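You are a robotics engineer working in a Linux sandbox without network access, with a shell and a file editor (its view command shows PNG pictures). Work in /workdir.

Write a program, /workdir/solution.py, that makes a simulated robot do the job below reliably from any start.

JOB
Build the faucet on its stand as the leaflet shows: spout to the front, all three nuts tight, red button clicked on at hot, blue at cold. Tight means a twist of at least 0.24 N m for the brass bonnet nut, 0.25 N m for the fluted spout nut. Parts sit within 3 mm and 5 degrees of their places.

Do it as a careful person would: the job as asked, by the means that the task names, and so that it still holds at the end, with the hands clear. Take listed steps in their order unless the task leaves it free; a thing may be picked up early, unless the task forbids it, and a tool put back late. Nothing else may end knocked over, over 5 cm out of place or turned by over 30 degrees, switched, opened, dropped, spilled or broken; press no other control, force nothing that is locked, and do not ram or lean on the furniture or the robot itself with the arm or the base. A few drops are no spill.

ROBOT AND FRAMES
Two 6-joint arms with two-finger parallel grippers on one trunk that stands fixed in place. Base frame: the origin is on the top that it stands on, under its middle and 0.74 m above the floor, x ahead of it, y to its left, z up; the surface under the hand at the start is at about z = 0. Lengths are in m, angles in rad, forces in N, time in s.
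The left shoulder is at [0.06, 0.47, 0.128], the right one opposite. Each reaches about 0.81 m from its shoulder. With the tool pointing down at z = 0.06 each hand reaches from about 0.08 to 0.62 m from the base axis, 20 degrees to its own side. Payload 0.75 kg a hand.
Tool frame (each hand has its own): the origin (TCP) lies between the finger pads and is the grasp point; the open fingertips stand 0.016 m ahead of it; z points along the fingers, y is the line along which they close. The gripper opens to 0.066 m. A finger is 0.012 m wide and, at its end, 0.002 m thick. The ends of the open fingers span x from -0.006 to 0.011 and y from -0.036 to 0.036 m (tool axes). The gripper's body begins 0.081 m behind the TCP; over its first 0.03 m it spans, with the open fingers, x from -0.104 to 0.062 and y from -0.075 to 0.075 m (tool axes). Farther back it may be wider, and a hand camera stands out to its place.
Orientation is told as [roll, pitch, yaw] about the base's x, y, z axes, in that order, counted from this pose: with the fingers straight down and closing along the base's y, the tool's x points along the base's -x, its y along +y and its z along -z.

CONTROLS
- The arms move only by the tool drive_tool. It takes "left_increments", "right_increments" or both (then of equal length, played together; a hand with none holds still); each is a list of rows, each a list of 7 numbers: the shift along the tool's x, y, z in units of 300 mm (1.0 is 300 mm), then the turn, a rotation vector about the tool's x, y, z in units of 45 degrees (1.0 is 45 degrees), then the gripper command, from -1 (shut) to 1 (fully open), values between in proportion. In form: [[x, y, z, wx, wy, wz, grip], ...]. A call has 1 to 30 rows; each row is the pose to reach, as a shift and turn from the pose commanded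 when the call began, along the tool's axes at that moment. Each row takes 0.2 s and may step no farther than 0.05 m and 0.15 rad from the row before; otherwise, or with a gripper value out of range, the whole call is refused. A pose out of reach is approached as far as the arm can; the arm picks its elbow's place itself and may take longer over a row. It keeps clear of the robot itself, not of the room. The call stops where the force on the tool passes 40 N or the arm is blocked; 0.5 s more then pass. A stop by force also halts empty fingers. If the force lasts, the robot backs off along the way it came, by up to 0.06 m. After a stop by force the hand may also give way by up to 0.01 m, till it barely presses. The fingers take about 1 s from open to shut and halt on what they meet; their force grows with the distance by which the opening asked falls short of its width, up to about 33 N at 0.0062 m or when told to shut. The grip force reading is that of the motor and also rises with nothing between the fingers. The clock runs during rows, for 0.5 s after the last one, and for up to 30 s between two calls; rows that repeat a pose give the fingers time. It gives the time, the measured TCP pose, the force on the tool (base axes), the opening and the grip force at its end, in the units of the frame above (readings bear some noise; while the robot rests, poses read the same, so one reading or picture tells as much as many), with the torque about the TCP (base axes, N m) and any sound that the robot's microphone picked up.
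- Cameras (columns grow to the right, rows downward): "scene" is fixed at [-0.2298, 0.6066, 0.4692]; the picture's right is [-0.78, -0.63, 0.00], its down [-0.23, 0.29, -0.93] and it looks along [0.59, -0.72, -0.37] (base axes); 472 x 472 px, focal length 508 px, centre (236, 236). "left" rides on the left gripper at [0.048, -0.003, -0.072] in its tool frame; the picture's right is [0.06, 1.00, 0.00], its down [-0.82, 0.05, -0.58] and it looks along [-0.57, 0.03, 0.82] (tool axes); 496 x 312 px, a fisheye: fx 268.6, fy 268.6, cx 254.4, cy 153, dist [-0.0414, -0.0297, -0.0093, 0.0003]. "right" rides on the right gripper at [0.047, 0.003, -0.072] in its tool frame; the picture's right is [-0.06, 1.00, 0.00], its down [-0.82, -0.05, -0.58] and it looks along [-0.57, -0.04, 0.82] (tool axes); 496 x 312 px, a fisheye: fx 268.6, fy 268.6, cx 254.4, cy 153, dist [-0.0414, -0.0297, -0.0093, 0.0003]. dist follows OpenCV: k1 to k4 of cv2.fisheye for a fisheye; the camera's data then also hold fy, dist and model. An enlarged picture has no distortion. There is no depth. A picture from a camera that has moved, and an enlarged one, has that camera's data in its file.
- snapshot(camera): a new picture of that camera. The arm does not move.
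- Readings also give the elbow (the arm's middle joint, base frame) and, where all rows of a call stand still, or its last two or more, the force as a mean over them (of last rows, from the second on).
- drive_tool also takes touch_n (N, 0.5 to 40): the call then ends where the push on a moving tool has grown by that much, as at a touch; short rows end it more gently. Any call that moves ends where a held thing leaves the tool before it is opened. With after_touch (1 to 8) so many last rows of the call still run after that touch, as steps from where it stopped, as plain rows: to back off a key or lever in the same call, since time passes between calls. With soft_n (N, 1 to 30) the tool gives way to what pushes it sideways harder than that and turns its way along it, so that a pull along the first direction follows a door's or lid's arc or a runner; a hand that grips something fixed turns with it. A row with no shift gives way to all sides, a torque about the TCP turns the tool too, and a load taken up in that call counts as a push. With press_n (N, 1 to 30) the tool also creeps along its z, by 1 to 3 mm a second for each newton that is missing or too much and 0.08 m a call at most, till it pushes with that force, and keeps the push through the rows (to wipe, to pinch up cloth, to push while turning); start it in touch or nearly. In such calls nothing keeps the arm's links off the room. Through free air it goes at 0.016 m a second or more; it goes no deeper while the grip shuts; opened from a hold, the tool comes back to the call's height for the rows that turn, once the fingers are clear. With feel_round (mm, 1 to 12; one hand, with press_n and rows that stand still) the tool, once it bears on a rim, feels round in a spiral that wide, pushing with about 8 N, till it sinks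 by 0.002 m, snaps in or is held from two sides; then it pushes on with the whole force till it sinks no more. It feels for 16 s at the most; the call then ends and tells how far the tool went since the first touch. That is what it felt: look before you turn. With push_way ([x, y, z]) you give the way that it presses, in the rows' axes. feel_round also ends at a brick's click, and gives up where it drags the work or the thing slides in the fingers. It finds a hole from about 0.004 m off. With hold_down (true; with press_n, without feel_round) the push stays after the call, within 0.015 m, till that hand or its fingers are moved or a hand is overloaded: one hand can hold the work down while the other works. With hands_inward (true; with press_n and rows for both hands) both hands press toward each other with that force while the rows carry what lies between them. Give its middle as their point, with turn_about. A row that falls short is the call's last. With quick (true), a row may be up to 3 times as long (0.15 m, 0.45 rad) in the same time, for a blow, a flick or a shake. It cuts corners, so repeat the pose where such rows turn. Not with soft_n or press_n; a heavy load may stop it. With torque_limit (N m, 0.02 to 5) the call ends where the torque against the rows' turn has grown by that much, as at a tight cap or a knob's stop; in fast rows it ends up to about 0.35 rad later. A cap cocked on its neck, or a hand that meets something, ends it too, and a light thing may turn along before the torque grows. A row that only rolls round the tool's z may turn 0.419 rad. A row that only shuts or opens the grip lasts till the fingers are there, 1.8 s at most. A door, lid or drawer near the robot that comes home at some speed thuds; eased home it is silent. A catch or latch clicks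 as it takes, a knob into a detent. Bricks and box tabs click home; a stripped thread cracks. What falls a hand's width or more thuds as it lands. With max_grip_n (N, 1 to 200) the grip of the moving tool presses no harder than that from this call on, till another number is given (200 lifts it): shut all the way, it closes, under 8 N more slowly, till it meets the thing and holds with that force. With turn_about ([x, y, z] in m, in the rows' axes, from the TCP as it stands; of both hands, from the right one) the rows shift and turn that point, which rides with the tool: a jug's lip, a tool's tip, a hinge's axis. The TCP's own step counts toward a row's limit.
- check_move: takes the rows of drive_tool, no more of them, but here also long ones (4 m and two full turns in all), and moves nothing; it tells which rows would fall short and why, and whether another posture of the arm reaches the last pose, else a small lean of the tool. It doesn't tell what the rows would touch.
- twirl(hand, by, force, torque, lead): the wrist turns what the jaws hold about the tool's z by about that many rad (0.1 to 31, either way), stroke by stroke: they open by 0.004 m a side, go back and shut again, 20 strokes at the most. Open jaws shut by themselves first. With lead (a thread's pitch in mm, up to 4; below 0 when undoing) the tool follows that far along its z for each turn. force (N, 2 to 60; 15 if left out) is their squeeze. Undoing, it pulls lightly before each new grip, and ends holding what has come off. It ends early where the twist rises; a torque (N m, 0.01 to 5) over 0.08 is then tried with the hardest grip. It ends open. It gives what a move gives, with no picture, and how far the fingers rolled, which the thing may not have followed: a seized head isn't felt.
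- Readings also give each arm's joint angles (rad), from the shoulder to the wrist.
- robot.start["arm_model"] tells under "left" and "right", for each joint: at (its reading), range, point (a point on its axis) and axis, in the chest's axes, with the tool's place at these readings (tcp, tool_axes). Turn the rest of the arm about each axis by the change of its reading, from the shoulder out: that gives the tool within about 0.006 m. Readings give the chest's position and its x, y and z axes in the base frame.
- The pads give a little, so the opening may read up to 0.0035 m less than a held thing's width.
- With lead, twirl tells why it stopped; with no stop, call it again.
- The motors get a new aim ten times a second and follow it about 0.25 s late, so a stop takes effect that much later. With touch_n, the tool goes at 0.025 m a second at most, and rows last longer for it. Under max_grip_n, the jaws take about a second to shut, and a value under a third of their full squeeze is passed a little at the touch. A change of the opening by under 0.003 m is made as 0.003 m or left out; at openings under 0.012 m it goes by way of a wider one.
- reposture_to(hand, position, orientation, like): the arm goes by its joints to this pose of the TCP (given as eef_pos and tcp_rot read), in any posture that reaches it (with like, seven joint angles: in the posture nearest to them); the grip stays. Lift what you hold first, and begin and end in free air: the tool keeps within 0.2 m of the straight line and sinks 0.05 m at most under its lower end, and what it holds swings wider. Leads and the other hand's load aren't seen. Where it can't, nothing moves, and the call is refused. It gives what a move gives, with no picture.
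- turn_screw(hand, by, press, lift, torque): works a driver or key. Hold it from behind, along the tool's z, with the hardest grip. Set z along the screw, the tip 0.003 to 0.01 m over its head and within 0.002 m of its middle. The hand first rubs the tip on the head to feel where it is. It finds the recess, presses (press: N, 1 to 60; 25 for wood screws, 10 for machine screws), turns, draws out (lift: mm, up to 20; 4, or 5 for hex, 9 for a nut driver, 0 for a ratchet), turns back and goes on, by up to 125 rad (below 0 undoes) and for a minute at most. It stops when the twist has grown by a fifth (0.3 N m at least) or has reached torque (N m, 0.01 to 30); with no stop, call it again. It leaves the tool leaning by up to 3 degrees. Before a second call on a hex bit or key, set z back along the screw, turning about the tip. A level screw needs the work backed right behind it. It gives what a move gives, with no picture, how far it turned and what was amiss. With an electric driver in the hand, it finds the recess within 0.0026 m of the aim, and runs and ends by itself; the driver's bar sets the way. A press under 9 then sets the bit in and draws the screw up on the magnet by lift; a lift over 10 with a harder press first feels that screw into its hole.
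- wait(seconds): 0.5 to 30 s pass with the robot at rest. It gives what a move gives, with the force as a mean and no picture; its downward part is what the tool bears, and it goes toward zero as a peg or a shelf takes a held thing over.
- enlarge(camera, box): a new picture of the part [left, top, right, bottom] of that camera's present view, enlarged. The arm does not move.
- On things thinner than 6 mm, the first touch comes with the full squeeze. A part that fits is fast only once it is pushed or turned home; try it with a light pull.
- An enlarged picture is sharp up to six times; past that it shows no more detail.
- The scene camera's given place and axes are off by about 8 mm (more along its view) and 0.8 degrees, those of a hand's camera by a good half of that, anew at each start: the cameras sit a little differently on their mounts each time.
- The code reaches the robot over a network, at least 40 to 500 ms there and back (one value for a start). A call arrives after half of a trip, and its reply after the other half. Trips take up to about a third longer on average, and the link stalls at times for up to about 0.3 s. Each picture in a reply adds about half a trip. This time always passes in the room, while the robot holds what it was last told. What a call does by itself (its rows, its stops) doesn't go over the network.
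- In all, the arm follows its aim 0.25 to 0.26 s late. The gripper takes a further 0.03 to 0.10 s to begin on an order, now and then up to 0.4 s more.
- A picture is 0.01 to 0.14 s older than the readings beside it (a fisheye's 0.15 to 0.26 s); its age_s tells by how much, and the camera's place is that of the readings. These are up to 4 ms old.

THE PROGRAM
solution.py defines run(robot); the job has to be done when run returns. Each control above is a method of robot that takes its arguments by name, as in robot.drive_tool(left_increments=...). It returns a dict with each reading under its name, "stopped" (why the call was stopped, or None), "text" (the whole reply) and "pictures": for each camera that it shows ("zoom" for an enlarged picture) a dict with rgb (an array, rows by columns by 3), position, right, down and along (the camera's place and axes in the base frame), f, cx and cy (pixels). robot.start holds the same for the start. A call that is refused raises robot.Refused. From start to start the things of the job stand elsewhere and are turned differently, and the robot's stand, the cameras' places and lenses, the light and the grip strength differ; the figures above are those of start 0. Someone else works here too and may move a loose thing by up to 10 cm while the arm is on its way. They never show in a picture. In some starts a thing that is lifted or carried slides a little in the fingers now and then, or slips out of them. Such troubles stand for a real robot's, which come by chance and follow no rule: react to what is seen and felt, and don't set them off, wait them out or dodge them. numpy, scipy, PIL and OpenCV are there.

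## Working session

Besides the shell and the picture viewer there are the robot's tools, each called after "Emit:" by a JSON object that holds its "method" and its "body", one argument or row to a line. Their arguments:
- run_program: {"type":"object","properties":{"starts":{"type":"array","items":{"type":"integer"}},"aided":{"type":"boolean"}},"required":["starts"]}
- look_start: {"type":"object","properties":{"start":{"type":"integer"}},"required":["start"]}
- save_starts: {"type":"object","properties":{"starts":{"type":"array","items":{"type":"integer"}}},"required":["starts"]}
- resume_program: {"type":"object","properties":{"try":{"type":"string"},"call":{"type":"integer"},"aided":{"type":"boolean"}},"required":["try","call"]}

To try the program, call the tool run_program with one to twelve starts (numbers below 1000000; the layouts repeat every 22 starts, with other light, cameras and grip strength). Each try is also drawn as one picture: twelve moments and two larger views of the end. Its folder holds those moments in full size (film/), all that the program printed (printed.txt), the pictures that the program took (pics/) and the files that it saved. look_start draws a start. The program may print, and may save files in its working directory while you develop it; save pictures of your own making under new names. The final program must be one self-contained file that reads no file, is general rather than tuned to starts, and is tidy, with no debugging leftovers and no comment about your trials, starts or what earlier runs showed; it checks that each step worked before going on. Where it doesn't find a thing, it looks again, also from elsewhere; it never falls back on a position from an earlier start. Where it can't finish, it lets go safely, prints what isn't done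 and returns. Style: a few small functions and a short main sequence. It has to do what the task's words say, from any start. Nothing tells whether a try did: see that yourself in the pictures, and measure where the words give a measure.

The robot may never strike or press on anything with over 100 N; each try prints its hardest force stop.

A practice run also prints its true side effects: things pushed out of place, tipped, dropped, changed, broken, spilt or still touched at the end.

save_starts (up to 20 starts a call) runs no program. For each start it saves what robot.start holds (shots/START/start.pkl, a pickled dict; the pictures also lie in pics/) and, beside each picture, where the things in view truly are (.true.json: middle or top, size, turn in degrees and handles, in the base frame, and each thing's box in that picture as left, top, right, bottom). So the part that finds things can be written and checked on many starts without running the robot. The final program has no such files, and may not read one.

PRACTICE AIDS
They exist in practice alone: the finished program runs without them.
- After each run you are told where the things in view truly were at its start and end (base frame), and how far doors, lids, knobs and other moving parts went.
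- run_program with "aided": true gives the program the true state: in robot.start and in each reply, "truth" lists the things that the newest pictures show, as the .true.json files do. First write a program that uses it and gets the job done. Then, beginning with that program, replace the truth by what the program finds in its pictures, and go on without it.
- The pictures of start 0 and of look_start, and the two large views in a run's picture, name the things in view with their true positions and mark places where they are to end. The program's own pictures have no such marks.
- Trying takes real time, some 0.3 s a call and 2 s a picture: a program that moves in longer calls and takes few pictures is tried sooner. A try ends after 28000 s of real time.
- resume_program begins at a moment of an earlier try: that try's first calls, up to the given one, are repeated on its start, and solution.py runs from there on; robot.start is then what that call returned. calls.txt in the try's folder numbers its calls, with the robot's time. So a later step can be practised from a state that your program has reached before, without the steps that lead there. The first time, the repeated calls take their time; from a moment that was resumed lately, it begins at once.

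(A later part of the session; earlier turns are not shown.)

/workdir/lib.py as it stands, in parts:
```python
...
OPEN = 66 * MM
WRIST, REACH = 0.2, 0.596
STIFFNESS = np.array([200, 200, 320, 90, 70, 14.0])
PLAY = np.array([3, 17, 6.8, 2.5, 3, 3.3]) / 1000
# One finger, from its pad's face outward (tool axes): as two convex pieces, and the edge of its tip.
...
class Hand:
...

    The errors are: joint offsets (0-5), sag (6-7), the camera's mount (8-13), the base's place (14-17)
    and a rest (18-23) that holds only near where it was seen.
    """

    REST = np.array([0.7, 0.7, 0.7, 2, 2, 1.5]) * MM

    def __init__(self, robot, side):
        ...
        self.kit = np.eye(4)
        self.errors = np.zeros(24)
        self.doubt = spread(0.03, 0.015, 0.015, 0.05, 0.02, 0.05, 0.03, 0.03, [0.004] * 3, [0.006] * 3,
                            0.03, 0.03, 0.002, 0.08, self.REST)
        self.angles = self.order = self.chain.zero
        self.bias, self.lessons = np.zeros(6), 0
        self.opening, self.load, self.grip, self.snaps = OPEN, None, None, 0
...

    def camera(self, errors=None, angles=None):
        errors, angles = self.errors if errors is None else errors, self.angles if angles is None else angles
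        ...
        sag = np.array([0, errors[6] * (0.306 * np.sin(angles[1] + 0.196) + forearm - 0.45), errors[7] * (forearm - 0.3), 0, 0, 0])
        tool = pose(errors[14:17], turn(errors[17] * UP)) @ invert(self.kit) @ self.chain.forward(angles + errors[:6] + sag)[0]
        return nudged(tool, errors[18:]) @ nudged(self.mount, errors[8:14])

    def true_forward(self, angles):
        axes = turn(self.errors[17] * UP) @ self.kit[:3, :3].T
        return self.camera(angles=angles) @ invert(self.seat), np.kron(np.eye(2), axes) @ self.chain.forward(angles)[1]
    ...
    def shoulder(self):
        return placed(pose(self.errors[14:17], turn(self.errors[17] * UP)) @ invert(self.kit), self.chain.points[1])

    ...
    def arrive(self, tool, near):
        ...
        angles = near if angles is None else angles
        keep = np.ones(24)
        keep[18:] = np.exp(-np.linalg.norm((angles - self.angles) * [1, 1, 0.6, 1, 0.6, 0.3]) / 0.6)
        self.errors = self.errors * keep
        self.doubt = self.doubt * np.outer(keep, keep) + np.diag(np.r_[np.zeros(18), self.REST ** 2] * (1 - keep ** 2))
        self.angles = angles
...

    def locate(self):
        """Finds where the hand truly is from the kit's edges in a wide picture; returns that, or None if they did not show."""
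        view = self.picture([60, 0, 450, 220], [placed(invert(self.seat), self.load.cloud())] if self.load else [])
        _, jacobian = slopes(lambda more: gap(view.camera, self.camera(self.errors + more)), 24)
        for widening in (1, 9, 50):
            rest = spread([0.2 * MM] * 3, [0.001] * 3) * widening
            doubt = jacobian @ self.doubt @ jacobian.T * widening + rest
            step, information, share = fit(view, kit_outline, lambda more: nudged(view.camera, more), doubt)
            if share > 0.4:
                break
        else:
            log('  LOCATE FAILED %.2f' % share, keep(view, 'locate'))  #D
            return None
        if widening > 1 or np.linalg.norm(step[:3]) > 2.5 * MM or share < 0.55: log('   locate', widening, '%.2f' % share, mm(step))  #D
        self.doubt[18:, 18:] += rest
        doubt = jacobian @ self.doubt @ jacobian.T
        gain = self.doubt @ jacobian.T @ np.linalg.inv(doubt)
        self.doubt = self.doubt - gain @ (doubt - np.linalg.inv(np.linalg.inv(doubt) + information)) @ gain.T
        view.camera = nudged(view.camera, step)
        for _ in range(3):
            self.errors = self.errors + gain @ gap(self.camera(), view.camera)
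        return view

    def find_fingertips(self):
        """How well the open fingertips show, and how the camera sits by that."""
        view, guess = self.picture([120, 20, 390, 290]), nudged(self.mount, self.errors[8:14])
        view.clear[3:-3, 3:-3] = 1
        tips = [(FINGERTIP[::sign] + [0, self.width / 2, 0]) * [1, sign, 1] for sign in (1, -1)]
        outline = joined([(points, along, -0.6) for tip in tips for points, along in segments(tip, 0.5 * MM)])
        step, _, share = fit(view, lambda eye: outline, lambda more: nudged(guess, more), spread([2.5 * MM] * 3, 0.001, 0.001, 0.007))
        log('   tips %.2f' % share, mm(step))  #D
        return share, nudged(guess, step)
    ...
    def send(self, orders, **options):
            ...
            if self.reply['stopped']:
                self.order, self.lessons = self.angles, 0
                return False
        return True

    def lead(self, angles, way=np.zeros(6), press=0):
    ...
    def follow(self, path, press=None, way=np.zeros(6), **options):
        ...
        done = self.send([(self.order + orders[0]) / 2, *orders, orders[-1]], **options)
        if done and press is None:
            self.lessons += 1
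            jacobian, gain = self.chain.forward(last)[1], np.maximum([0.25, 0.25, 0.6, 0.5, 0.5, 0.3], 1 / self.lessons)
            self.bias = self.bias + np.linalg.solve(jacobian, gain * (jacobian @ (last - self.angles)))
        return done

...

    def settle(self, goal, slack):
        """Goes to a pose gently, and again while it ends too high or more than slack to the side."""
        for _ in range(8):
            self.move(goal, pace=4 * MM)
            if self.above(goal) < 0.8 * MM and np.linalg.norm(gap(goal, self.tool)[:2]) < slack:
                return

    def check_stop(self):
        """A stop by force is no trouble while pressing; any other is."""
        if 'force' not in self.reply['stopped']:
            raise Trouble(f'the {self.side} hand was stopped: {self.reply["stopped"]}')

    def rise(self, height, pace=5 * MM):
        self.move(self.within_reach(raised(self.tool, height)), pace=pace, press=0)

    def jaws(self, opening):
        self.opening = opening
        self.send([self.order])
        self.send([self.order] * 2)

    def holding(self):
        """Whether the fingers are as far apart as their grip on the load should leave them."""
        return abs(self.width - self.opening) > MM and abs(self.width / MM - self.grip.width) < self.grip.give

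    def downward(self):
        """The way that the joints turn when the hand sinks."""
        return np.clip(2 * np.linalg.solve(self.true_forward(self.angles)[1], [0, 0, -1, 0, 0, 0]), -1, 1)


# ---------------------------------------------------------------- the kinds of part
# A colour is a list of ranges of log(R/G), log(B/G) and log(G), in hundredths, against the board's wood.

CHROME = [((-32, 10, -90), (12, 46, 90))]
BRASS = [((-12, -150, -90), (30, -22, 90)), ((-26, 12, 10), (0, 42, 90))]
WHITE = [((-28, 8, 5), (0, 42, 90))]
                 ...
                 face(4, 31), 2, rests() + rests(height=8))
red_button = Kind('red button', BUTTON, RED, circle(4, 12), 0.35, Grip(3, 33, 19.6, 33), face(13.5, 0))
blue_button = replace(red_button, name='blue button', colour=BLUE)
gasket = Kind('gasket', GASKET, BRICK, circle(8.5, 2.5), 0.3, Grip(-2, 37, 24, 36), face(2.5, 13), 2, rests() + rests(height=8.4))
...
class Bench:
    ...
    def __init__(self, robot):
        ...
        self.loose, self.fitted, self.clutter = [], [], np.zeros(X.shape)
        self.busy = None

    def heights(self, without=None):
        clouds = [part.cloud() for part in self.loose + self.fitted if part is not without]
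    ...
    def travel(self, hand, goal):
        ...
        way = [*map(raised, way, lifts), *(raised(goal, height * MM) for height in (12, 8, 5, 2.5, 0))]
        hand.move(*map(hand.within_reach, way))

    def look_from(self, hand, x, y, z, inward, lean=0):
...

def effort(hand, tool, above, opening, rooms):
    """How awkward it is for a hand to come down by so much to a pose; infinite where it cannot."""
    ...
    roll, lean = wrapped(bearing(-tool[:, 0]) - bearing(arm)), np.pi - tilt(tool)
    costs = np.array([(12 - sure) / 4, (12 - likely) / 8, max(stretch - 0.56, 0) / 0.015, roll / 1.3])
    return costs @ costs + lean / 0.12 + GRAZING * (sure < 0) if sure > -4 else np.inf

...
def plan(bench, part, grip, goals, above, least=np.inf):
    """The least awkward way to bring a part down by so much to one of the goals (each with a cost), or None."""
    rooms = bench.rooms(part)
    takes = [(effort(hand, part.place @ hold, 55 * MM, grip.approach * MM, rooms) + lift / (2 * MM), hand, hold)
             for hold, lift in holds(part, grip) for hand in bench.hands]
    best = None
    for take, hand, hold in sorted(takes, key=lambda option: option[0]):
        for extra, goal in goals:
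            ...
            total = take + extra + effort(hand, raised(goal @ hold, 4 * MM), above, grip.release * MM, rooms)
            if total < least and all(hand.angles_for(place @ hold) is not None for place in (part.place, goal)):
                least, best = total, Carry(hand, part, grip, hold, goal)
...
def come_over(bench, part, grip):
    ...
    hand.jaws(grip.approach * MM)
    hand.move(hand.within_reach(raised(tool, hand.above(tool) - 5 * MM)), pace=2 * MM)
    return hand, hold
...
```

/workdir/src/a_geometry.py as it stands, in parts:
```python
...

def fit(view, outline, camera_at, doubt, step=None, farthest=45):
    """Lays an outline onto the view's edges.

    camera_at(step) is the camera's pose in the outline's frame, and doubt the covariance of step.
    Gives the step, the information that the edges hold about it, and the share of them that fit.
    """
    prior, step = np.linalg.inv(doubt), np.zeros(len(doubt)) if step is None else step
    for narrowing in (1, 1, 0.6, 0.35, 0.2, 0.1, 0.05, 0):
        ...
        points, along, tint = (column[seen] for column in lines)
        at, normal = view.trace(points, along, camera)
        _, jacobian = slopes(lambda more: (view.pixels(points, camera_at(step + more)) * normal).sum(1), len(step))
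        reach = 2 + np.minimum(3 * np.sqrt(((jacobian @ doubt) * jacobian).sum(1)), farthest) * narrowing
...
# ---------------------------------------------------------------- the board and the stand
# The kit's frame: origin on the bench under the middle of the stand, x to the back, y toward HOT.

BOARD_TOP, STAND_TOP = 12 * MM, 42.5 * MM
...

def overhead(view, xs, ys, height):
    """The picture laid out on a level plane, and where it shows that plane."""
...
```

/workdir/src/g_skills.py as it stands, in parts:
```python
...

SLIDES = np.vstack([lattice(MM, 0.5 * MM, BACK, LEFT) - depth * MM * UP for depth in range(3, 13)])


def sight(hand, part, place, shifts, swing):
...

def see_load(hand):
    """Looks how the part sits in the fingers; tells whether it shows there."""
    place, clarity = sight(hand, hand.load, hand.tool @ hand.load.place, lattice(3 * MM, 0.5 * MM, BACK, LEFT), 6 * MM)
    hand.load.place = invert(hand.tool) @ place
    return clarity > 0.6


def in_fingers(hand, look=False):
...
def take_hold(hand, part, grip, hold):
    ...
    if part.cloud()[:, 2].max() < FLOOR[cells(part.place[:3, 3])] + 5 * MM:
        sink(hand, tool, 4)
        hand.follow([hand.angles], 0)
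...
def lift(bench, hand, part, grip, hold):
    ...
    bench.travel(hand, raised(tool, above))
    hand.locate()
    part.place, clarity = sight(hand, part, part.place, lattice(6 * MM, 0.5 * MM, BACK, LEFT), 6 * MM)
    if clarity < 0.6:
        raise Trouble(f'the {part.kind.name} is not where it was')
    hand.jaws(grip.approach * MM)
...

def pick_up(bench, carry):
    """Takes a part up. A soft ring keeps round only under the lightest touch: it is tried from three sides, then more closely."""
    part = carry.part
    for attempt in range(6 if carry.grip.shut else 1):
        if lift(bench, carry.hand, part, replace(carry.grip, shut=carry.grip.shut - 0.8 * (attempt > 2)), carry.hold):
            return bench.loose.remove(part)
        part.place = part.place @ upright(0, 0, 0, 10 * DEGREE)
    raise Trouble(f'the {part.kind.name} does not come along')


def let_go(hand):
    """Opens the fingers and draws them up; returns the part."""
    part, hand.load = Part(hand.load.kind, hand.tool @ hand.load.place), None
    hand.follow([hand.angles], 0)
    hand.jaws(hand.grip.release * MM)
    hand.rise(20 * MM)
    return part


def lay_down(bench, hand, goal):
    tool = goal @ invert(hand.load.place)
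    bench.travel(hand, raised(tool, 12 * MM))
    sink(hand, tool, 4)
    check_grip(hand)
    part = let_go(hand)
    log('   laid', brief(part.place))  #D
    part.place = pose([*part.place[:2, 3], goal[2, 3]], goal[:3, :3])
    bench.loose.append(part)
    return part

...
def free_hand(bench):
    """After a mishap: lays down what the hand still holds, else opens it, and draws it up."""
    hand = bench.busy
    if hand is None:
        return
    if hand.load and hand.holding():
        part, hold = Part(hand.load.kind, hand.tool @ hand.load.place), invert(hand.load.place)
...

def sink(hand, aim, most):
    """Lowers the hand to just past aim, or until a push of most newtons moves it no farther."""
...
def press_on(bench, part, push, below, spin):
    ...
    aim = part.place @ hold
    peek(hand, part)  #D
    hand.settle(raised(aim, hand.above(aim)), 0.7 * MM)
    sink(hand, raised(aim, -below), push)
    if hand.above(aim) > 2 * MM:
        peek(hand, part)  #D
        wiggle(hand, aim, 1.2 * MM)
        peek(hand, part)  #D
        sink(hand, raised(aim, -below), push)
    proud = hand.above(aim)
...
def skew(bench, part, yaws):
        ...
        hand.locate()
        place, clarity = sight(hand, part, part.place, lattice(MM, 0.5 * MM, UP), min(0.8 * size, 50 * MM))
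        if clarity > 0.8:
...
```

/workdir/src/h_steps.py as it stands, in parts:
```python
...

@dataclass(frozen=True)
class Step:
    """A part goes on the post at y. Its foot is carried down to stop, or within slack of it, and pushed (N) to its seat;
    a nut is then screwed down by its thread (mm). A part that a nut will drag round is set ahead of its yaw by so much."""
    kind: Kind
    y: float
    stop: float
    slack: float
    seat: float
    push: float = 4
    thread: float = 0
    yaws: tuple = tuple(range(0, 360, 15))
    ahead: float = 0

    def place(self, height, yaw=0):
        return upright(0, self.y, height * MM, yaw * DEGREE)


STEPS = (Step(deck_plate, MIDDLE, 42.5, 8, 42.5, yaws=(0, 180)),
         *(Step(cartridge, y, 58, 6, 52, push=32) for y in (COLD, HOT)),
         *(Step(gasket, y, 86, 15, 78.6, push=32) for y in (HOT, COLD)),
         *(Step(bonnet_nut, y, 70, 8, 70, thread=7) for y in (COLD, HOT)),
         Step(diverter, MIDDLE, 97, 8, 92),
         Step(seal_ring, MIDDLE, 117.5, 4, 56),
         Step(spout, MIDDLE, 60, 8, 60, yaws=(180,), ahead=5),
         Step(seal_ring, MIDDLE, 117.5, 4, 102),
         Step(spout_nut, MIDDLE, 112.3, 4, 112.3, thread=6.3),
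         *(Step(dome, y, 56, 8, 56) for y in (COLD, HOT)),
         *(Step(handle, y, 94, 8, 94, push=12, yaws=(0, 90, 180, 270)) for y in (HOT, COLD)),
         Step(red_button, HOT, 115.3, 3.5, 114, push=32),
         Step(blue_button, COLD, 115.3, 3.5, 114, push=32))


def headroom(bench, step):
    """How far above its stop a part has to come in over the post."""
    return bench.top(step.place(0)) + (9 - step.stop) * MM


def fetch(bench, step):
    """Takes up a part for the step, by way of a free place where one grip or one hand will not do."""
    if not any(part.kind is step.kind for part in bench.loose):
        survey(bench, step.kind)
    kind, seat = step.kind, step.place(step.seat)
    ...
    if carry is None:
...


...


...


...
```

View /workdir/v/a.png

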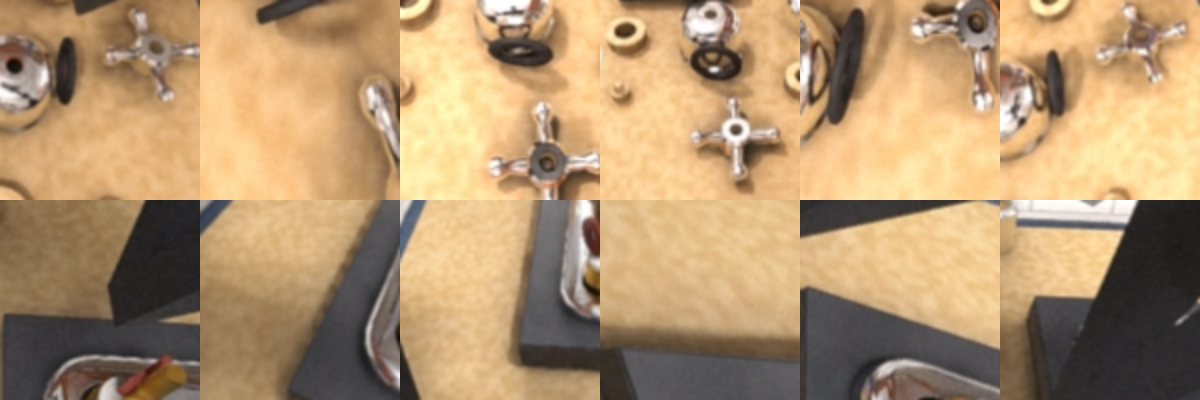

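```bash
cd /workdir; cat > ed.py <<'EOF'
import re
def sub(path, old, new):
    path = 'src/' + next(f for f in __import__('os').listdir('src') if f[0] == path) if len(path) == 1 else path
    s = open(path).read()
    assert s.count(old) == 1, (path, old, s.count(old))
    open(path, 'w').write(s.replace(old, new))
def fun(path, name, new):
    """Replaces a whole function or method."""
    path = 'src/' + next(f for f in __import__('os').listdir('src') if f[0] == path)
    s = open(path).read()
    m = list(re.finditer(r'^( *)def %s\(' % name, s, re.M)); assert len(m) == 1, (name, len(m)); m = m[0]
    e = re.compile(r'\n+(?= {0,%d}\S)' % len(m[1])).search(s, m.end())
    open(path, 'w').write(s[:m.start()] + new.strip('\n') + (s[e.start():] if e else '\n'))
EOF
python3 - <<'EOF'
from ed import *
# ---- fit: part of an outline may move by itself
sub('a', 'def fit(view, outline, camera_at, doubt, step=None, farthest=45):', 'def fit(view, outline, camera_at, doubt, farthest=45, bent=lambda points, step: points):')
sub('a', "    camera_at(step) is the camera's pose in the outline's frame, and doubt the covariance of step.\n",
    "    camera_at(step) is the camera's pose in the outline's frame, bent(points, step) tells where the outline's points then lie,\n    and doubt is the covariance of step.\n")
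sub('a', 'np.zeros(len(doubt)) if step is None else step', 'np.zeros(len(doubt))')
sub('a', 'view.trace(points, along, camera)\n        _, jacobian = slopes(lambda more: (view.pixels(points, camera_at',
    'view.trace(bent(points, step), along, camera)\n        _, jacobian = slopes(lambda more: (view.pixels(bent(points, step + more), camera_at')
sub('a', "# The kit's frame: origin on the bench under the middle of the stand, x to the back, y toward HOT.",
    "# The kit's frame: origin on the bench under the middle of the stand, x to the back, y toward HOT.\n# The stand may slide a little on the board; the frame goes with the stand.")
sub('a', 'def overhead(', '''def slid(x, y, yaw):
    return upright(x, y, 0, yaw)


def with_board_slid(points, slide):
    return np.where(points[:, 2:] < 2 * BOARD_TOP, placed(slid(*slide), points), points)


def overhead(''')
# ---- hand
sub('c', '''the base's place (14-17)
    and a rest (18-23) that holds''', '''the base's place (14-17),
    the board's slide under the stand (18-20) and a rest (21-26) that holds''')
sub('c', 'self.errors = np.zeros(24)', 'self.errors = np.zeros(27)')
sub('c', '0.03, 0.03, 0.002, 0.08, self.REST)', '0.03, 0.03, 0.002, 0.08, self.SLIDE, self.REST)')
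sub('c', '''    REST = np.array([0.7, 0.7, 0.7, 2, 2, 1.5]) * MM
''', '''    SLIDE = np.array([0.5, 0.5, 1.5]) * MM
    REST = np.array([0.7, 0.7, 0.7, 2, 2, 1.5]) * MM
''')
sub('c', 'self.bias, self.lessons = np.zeros(6), 0', 'self.bias, self.lessons, self.old_bias = np.zeros(6), 0, None')
sub('c', '''    def camera(self, errors=None''', '''    def base(self, errors):
        return slid(*errors[18:21]) @ upright(*errors[14:18]) @ invert(self.kit)

    def camera(self, errors=None''')
sub('c', "tool = pose(errors[14:17], turn(errors[17] * UP)) @ invert(self.kit) @ self.chain", "tool = self.base(errors) @ self.chain")
sub('c', "nudged(tool, errors[18:])", "nudged(tool, errors[21:])")
sub('c', "axes = turn(self.errors[17] * UP) @ self.kit[:3, :3].T", "axes = self.base(self.errors)[:3, :3]")
sub('c', "placed(pose(self.errors[14:17], turn(self.errors[17] * UP)) @ invert(self.kit), self.chain.points[1])", "placed(self.base(self.errors), self.chain.points[1])")
sub('c', "keep = np.ones(24)\n        keep[18:]", "keep = np.ones(27)\n        keep[21:]")
sub('c', "np.zeros(18), self.REST", "np.zeros(21), self.REST")
fun('c', 'locate', '''
    def locate(self):
        """Finds where the hand truly is from the kit's edges in a wide picture; returns that, or None if they did not show."""
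        view = self.picture([60, 0, 450, 220], [placed(invert(self.seat), self.load.cloud())] if self.load else [])
        slide = self.errors[18:21]
        self.doubt[18:21, 18:21] += spread(self.SLIDE)

        def mismatch(errors):
            return np.r_[gap(view.camera, self.camera(errors)), errors[18:21] - slide]

        _, jacobian = slopes(lambda more: mismatch(self.errors + more), 27)
        for widening in (1, 9, 50):
            rest = spread([0.2 * MM] * 3, [0.001] * 3, [0] * 3) * widening
            step, information, share = fit(view, kit_outline, lambda more: nudged(view.camera, more[:6]),
                                           jacobian @ self.doubt @ jacobian.T * widening + rest,
                                           bent=lambda points, more: with_board_slid(points, slide + more[6:]))
            if share > 0.4:
                break
        else:
            log('  LOCATE FAILED %.2f' % share, keep(view, 'locate'))  #D
            return None
        if widening > 1 or np.linalg.norm(step[:3]) > 2.5 * MM or share < 0.55: log('   locate', widening, '%.2f' % share, mm(step[:6]))  #D
        self.doubt[21:, 21:] += rest[:6, :6]
        doubt = jacobian @ self.doubt @ jacobian.T
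        gain = self.doubt @ jacobian.T @ np.linalg.inv(doubt)
        self.doubt = self.doubt - gain @ (doubt - np.linalg.inv(np.linalg.inv(doubt) + information)) @ gain.T
        view.camera, slide = nudged(view.camera, step[:6]), slide + step[6:]
        for _ in range(3):
            self.errors = self.errors - gain @ mismatch(self.errors)
        return view
''')
sub('c', '''                self.order, self.lessons = self.angles, 0
                return False
        return True
''', '''                self.order, self.old_bias = self.angles, self.bias if self.old_bias is None else self.old_bias
                return False
        return True

    def restate(self):
        """A stop leaves the commanded pose known only roughly; in free air this sets it anew."""
        if self.old_bias is None:
            return
        self.bias, self.old_bias = self.old_bias, None
        self.order = np.clip(self.angles + self.lead(self.angles), *self.chain.range.T)
        tool = self.chain.forward(self.order)[0]
        before = self.tool  #D
        self.note(self.robot.reposture_to(hand=self.side, position=tool[:3, 3].tolist(), like=np.insert(self.order, 2, 0).tolist(),
                                          orientation=Rotation.from_matrix(tool[:3, :3] @ pointing(0).T).as_euler('xyz').tolist()))
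        log('   restate', mm(gap(before, self.tool)), self.force)  #D

    def learn(self, angles, shares):
        """Makes up for a share of how far the hand has ended from joint angles, along and about each axis."""
        jacobian = self.chain.forward(angles)[1]
        self.bias = self.bias + np.linalg.solve(jacobian, shares * (jacobian @ (angles - self.angles)))
''')
sub('c', '''        if done and press is None:
            self.lessons += 1
            jacobian, gain = self.chain.forward(last)[1], np.maximum([0.25, 0.25, 0.6, 0.5, 0.5, 0.3], 1 / self.lessons)
            self.bias = self.bias + np.linalg.solve(jacobian, gain * (jacobian @ (last - self.angles)))
''', '''        if done and press is None and self.force[2] < TOUCH:
            self.lessons += 1
            self.learn(last, np.maximum([0.3, 0.3, 0.5, 0.5, 0.5, 0.3], 1 / self.lessons))
''')
sub('c', "WRIST, REACH = 0.2, 0.596\n", "WRIST, REACH = 0.2, 0.596\nTOUCH = 13  # N: more than the joints' friction shows in the force\n")
fun('c', 'settle', '''
    def settle(self, goal, slack):
        """Goes to a pose gently, and again while it ends too high or more than slack to the side; a touch from below ends it."""
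        trace = []  #D
        for _ in range(8):
            self.move(goal, pace=4 * MM)
            trace.append('%.1f/%.1f' % (np.linalg.norm(gap(goal, self.tool)[:2]) / MM, self.above(goal) / MM))  #D
            if self.force[2] > TOUCH or self.above(goal) < 0.8 * MM and np.linalg.norm(gap(goal, self.tool)[:2]) < slack:
                break
        log('   settle', *trace)  #D

    def inch(self, aim, most, way=1, clear=np.inf):
        """Steps down (or up) to just past aim, or until most newtons move the hand no farther.

        Down to the height clear above aim it is free, and steers for the line through aim.
        """
        push, snaps, step = 0, self.snaps, 3 * MM
        trace = []  #D
        while push <= most and way * self.above(aim) > -2 * MM and self.snaps == snaps:
            height = self.above(aim)
            angles = self.path([raised(aim, height - way * step)], 1)[-1]
            order = angles + self.lead(angles, way * self.downward(), way * push)
            if not self.send([(self.order + order) / 2, order]):
                self.check_stop()
                break
            if self.above(aim) > clear:
                self.learn(angles, np.array([0.4, 0.4, 0, 0, 0, 0]))
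            gone = way * (height - self.above(aim))
            trace.append('%.1f/%.0f' % (self.above(aim) / MM, self.force[2]) + ('~%.1f' % (np.linalg.norm(gap(aim, self.tool)[:2]) / MM)) * int(clear < 1))  #D
            push = max(0, push + 4 * (gone < step / 2) - 2 * (gone > 1.5 * step))
            if self.force[2] > 32 and gone < 0.6 * MM:
                break
        if trace: log('   sink' if way > 0 else '   up', most, ' '.join(trace if len(trace) < 8 else trace[:2] + ['..'] + trace[-4:]), mm(gap(aim, self.tool))[:2])  #D
''')
sub('c', '''        if 'force' not in self.reply['stopped']:''', '''        if 'force' not in self.reply['stopped']:''')
# ---- bench
sub('f', '''        hand.move(*map(hand.within_reach, way))
''', '''        if hand.old_bias is not None:
            hand.rise(lifts[0] + 10 * MM, pace=20 * MM)
            hand.restate()
        hand.move(*map(hand.within_reach, way))
''')
sub('f', "    return costs @ costs + lean / 0.12 + GRAZING * (sure < 0) if sure > -4 else np.inf", "    return costs @ costs + lean / 0.12 + GRAZING * (sure < 0) if sure > -4 and lean < 1.2 else np.inf")
sub('f', "def effort(hand, tool, above, opening, rooms):", "def effort(hand, tool, above, opening, rooms, easy_roll=1.3):")
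sub('f', "roll / 1.3])", "roll / easy_roll])")
sub('f', '''    """The least awkward way to bring a part down by so much to one of the goals (each with a cost), or None."""
    rooms = bench.rooms(part)
    takes = [(effort(hand, part.place @ hold, 55 * MM, grip.approach * MM, rooms) + lift''', '''    """The least awkward way to bring a part down by so much to one of the goals (each with a cost), or None.

    A light grip closes across the arm's direction, where the hand is steadiest.
    """
    rooms, easy_roll = bench.rooms(part), 0.3 if grip.shut else 1.3
    takes = [(effort(hand, part.place @ hold, 55 * MM, grip.approach * MM, rooms, easy_roll) + lift''')
sub('f', "all(hand.angles_for(place @ hold) is not None for place in (part.place, goal))", "all(hand.angles_for(place @ hold) is not None for place in (part.place, goal, raised(goal, above)))")
sub('f', "    hand.move(hand.within_reach(raised(tool, hand.above(tool) - 5 * MM)), pace=2 * MM)", "    hand.settle(hand.within_reach(raised(tool, hand.above(tool) - 5 * MM)), 0.8 * MM)")
# ---- parts
sub('d', "name='blue button', colour=BLUE)", "name='blue button', colour=BLUE, clarity=0.25)")
# ---- skills
g = open('src/g_skills.py').read()
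g = g.replace('sink(hand, ', 'hand.inch(').replace('def hand.inch(', 'def sink(hand, ')
open('src/g_skills.py', 'w').write(g)
fun('g', 'sink', '''
SEARCH = np.c_[np.r_[np.zeros((2, 3)), circle(1.4 * MM, 0)[[0, 3, 1, 4, 2, 5]]], np.zeros((8, 3))]


def find_way_on(hand, aim, rim):
    """Sets the held part on the mouth of its post, at the height rim above aim, hopping about until it goes in; gives the aim that fits."""
    for hop, shift in enumerate(SEARCH):
        target = nudged(aim, shift)
        if hop:
            hand.rise(4 * MM, pace=2 * MM)
            hand.settle(raised(target, rim + 5 * MM), 0.6 * MM)
        depth = min(2 * MM, rim)
        hand.inch(raised(target, rim - depth), 4, clear=depth + MM)
        if hand.above(aim) < rim - 1.8 * MM:
            return target
    raise Trouble(f'the {hand.load.kind.name} does not find its way on')
''')
sub('g', '''SLIDES = np.vstack([lattice(MM, 0.5 * MM, BACK, LEFT) - depth * MM * UP for depth in range(3, 13)])
''', '''SLIDES = np.vstack([lattice(MM, 0.5 * MM, BACK, LEFT) - depth * MM * UP for depth in range(3, 13)])
TILTS = np.array([vector for vector in lattice(0.85, 0.12, BACK, LEFT) if np.linalg.norm(vector) < 0.85])
''')
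fun('g', 'sight', '''
def sight(hand, part, shifts, swing):
    """A part's pose and how clearly it shows, from a close look; it may be shifted, and its far end swung round.

    If that suits clearly better, a held part has slid down in the fingers, and a ring is cocked.
    """
    shape, held = part.kind.shape, part is hand.load
    place = hand.tool @ part.place if held else part.place
    view = hand.close_up(placed(place, shape.cloud))
    turns = np.zeros((1, 3)) if shape.round and tilt(place) < 1 else lattice(swing / shape.size, MM / shape.size, UP)
    found, clarity = match(view, shape, place, shifts, turns)
    others = [match(view, shape, place, SLIDES, turns)] if held else []
    if part.kind is seal_ring:
        others.append(match(view, shape, upright(*place[:3, 3], bearing(place[:, 0])), lattice(10 * MM, MM, BACK, LEFT), TILTS))
    for other, then in others:
        if then > 1.1 * clarity: log('   other? %.2f -> %.2f' % (clarity, then), mm(gap(place, other)))  #D
        step = gap(found, other)
        if then > 1.25 * max(clarity, 0.7 * part.kind.clarity) and (step[2] < -3 * MM or np.hypot(*step[3:5]) > 0.1):
            found, clarity = other, then
    tag = ('held ' if hand.load else 'pre ' if shifts[:, 0].any() else 'set ') + part.kind.name  #D
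    log('  ', tag, keep_fit(view, tag, shape, found, guess=place), brief(found), 'moved', mm(gap(place, found))[[0, 1, 2, 5]], 'c %.2f' % clarity, truth(hand.robot, tag, found), 'slide', (hand.errors[18:20] / MM).round(1))  #D
    return found, clarity / part.kind.clarity
''')
fun('g', 'see_load', '''
def see_load(hand):
    """Looks how the part sits in the fingers; tells whether it shows there much as it was gripped."""
    place, clarity = sight(hand, hand.load, lattice(3 * MM, 0.5 * MM, BACK, LEFT), 6 * MM)
    step, hand.load.place = gap(hand.tool @ hand.load.place, place), invert(hand.tool) @ place
    return clarity > 0.7 and step[2] > -4 * MM and np.hypot(*step[3:5]) < 0.2
''')
sub('g', "sight(hand, part, part.place, lattice(MM, 0.5 * MM, UP)", "sight(hand, part, lattice(MM, 0.5 * MM, UP)")
fun('g', 'lift', '''
def pick_up(bench, carry):
    """Looks at a part closely, grips and raises it. Tells whether it has it, or else has to plan for it anew."""
    hand, part, grip = carry.hand, carry.part, carry.grip
    hand.opening, hand.load, planned = OPEN, None, part.place @ carry.hold
    above = min(part.cloud()[:, 2].max() - planned[2, 3] + 30 * MM, 55 * MM)
    bench.travel(hand, raised(planned, above))
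    hand.locate()
    part.place, clarity = sight(hand, part, lattice(6 * MM, 0.5 * MM, BACK, LEFT), 6 * MM)
    tool = part.place @ carry.hold
    if clarity < 0.6:
        raise Trouble(f'the {part.kind.name} is not where it was')
    if np.hypot(*gap(planned, tool)[3:5]) > 0.2:
        return False
    hand.jaws(grip.approach * MM)
    hand.settle(raised(tool, above - 8 * MM), 1.2 * MM)
    take_hold(hand, part, grip, carry.hold)
    if grip.shut:
        hand.inch(raised(tool, hand.above(tool) + 4 * MM), 24, way=-1, clear=-np.inf)
        if not see_load(hand):
            let_go(hand)
            part.place = part.place @ upright(0, 0, 0, 10 * DEGREE)
            return False
    hand.rise(15 * MM, pace=MM)
    hand.rise(25 * MM)
    check_grip(hand)
    bench.loose.remove(part)
    return True
''')
s = open('src/g_skills.py').read()
a = s.index('def pick_up(bench, carry):\n    """Takes a part up.'); b = s.index('def let_go')
open('src/g_skills.py', 'w').write(s[:a] + s[b:])
sub('g', '''    """Opens the fingers and draws them up; returns the part."""''', '''    """Opens the fingers and draws them up clear of the part; returns that."""''')
sub('g', "    hand.rise(20 * MM)\n    return part", "    hand.rise(max(part.cloud()[:, 2].max() + 22 * MM - hand.tool[2, 3], 20 * MM))\n    return part")
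sub('g', '''    bench.travel(hand, raised(tool, 12 * MM))
    hand.inch(tool, 4)
    check_grip(hand)
''', '''    bench.travel(hand, raised(tool, 12 * MM))
    check_grip(hand)
    hand.inch(tool, 4, clear=2 * MM)
''')
sub('g', '''    hand.settle(raised(aim, hand.above(aim)), 0.7 * MM)
    hand.inch(raised(aim, -below), push)
    if hand.above(aim) > 2 * MM:
        peek(hand, part)  #D
        wiggle(hand, aim, 1.2 * MM)
        peek(hand, part)  #D
''', '''    hand.inch(raised(aim, -below), push)
    if hand.above(aim) > 2 * MM and push > 4:
        wiggle(hand, aim, 1.2 * MM)
''')
sub('g', "    peek(hand, part)  #D\n", "")
sub('g', '''            hand.locate()
        else:
''', '''            hand.locate()
            hand.settle(raised(tool, 35 * MM), 1.5 * MM)
        else:
''')
# ---- steps
s = open('src/h_steps.py').read()
a = s.index('@dataclass(frozen=True)\nclass Step'); b = s.index('def headroom')
open('src/h_steps.py', 'w').write(s[:a] + '''@dataclass(frozen=True)
class Step:
    """A part goes on the post at y. Heights are those of its foot (mm): it meets the post at rim, is carried down to stop
    or within slack of it, and pushed (N) to its seat, where it may click. A nut is then screwed down by its thread.
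    A part that a nut will drag round is set ahead of its yaw."""
    kind: Kind
    y: float
    rim: float
    stop: float
    slack: float
    seat: float
    push: float = 4
    thread: float = 0
    clicks: bool = False
    yaws: tuple = tuple(range(0, 360, 15))
    ahead: float = 0

    def place(self, height, yaw=0):
        return upright(0, self.y, height * MM, yaw * DEGREE)


STEPS = (Step(deck_plate, MIDDLE, 118, 42.5, 8, 42.5, yaws=(0, 180)),
         *(Step(cartridge, y, 76, 58, 6, 52, push=32) for y in (COLD, HOT)),
         *(Step(gasket, y, 123.3, 86, 15, 78.6, push=32) for y in (HOT, COLD)),
         *(Step(bonnet_nut, y, 104, 70, 8, 70, thread=7) for y in (COLD, HOT)),
         Step(diverter, MIDDLE, 118.5, 97, 8, 92),
         Step(seal_ring, MIDDLE, 119, 117.5, 4, 56),
         Step(spout, MIDDLE, 118.5, 60, 8, 60, yaws=(180,), ahead=6.5),
         Step(seal_ring, MIDDLE, 119, 117.5, 4, 102),
         Step(spout_nut, MIDDLE, 119, 112.3, 4, 112.3, thread=6.3),
         *(Step(dome, y, 89.5, 56, 8, 56) for y in (COLD, HOT)),
         *(Step(handle, y, 121.5, 94, 8, 94, push=12, yaws=(0, 90, 180, 270)) for y in (HOT, COLD)),
         Step(red_button, HOT, 122, 115.3, 3.5, 114, push=32, clicks=True),
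         Step(blue_button, COLD, 122, 115.3, 3.5, 114, push=32, clicks=True))


''' + s[b:])
fun('h', 'fetch', '''
def fetch(bench, step):
    """Takes up a part for the step, by way of a free place where it lies askew or where one grip or one hand will not do."""
    if not any(part.kind is step.kind for part in bench.loose):
        survey(bench, step.kind)
    kind, seat, relaid = step.kind, step.place(step.seat), False
    part = min((part for part in bench.loose if part.kind is kind), key=lambda part: np.linalg.norm(gap(part.place, seat)[:2]))
    goals = [(0, step.place(step.stop, yaw + step.ahead)) for yaw in step.yaws]
    for attempt in range(8):
        askew, grip = not kind.droop and 0.05 < tilt(part.place) < 1, kind.grip
        if kind is seal_ring and (attempt > 2 or askew or part.place[2, 3] < BOARD_TOP + 4 * MM):
            grip = FREE_RING
        carry = None if askew else plan(bench, part, grip, goals, headroom(bench, step), np.inf if relaid else GRAZING)
        if carry and pick_up(bench, carry):
            return carry
        if not carry:
            relay = None if relaid and not askew else plan(bench, part, kind.carry or grip, free_places(bench, part, seat), 30 * MM)
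            if not relay:
                raise Trouble(f'the {kind.name} cannot be reached')
            if pick_up(bench, relay):
                part, relaid = lay_down(bench, relay.hand, relay.goal), True
    raise Trouble(f'the {kind.name} does not come along')
''')
sub('d', "red_button = Kind", "FREE_RING = replace(seal_ring.grip, shut=37.4)\nred_button = Kind")
fun('h', 'put_on', '''
def put_on(bench, carry, step):
    """Sets the held part on its post; returns it as it was let go."""
    hand, above = carry.hand, headroom(bench, step)
    bench.travel(hand, raised(carry.goal, above) @ invert(hand.load.place))
    hand.locate()
    check_grip(hand, look=True)
    aim = carry.goal @ invert(hand.load.place)
    aim = nudged(aim, OFFSET)  #D
    hand.settle(raised(aim, above - 3 * MM), 0.6 * MM)
    lower(hand, find_way_on(hand, aim, (step.rim - step.stop) * MM), step.push, step.slack * MM)
    return let_go(hand)


def hangs_cocked(bench, step):
    """Whether a ring that was just let go has caught on the top of its post; it then counts as loose again."""
    ring = Part(seal_ring, step.place(112))
    ring.place, clarity = sight(bench.busy, ring, lattice(2 * MM, 0.5 * MM, BACK, LEFT), 0)
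    if clarity > 0.8 and tilt(ring.place) > 20 * DEGREE:
        bench.loose.append(ring)
    return ring in bench.loose
''')
fun('h', 'sits', '''
def sits(bench, part, step, snaps):
    """Presses a part home; tells whether it is on its post at all. One that clicks is pressed until more than so many snaps were heard."""
    for spin in (0, 90, 45, 135):
        clicked = step.clicks and bench.snaps > snaps
        proud = press_on(bench, part, 4 if clicked else step.push, step.thread * MM, spin) / MM
        if proud < -1.9 - step.thread:
            return False
        if proud < 2 and (not step.clicks or bench.snaps > snaps or spin == 135):
            return True
    raise Trouble(f'the {part.kind.name} does not go home')


def mount(bench, part, step):
    """Fetches a part and brings it to its seat."""
    snaps = bench.snaps
    for _ in range(4):
        left = put_on(bench, fetch(bench, step), step).place
        if not (step.kind is seal_ring and hangs_cocked(bench, step)):
            break
    part.place = step.place(step.seat, bearing(left[:, 0]) / DEGREE)
    if (step.stop > step.seat or abs(left[2, 3] - part.place[2, 3]) > 1.5 * MM) and not sits(bench, part, step, snaps):
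        raise Trouble(f'the {part.kind.name} is not on its post')
''')
fun('h', 'do_step', '''
def do_step(bench, step):
    """Fits one part; after a mishap it frees the hand, finds out where the part has got to, and goes on from there."""
    part, snaps, bench.near_post = Part(step.kind, step.place(step.seat, step.yaws[0])), bench.snaps, False
    for attempt in range(7):
        try:
            if attempt and free_hand(bench):
                bench.near_post = False
            if not (bench.near_post and sits(bench, part, step, snaps)):
                bench.loose, bench.near_post = [] if attempt else bench.loose, False
                mount(bench, part, step)
            if step.thread:
                tighten(bench, part, (step.seat - step.thread) * MM)
            bench.fitted.append(part)
            return
        except Trouble as trouble:
            print(f'{trouble}; trying again')
            log('  TROUBLE', trouble)  #D
    raise Trouble(f'the {step.kind.name} could not be fitted')
''')
sub('h', "    hand, above = carry.hand, headroom(bench, step)\n", "    hand, above, bench.near_post = carry.hand, headroom(bench, step), True\n")
sub('f', '''        self.busy = None

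    def heights''', '''        self.busy, self.near_post = None, False

    @property
    def snaps(self):
        return sum(hand.snaps for hand in self.hands)

    def heights''')
sub('g', '''    """After a mishap: lays down what the hand still holds, else opens it, and draws it up."""
    hand = bench.busy
    if hand is None:
        return
''', '''    """After a mishap: lays down what the hand still holds and returns it, else opens the hand and draws it up."""
    hand = bench.busy
    if hand is None:
        return None
''')
sub('g', '''        lay_down(bench, hand, goal)
    else:
        open_hand(hand)
''', '''        return lay_down(bench, hand, goal)
    open_hand(hand)
    return None
''')
EOF
./mk.sh && sed -i 's/def pu(bench,c): bench.loose.remove(c.part); last\[0\]=c.part.kind/def pu(bench,c): bench.loose.remove(c.part); last[0]=c.part.kind; return True/' t4.py && python3 t4.py 0 2 | grep -E 'ring|TROUB|^[0-9]' | cut -c1-120
```

```text
0 10.8s
  plan seal ring right 4.3 (150.2 -246.0 33.9 h-0 l8) -> (0.1 0.2 131.4 h60 l8)
  plan seal ring right 2.8 (150.9 -315.5 33.5 h30 l4) -> (0.5 0.9 131.0 h60 l4)
2 14.0s
  plan seal ring right 3.7 (150.2 -246.0 33.9 h-0 l8) -> (0.1 0.1 131.4 h45 l8)
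  plan seal ring right 2.9 (150.2 -316.0 33.9 h-0 l8) -> (0.1 0.1 131.4 h45 l8)
```

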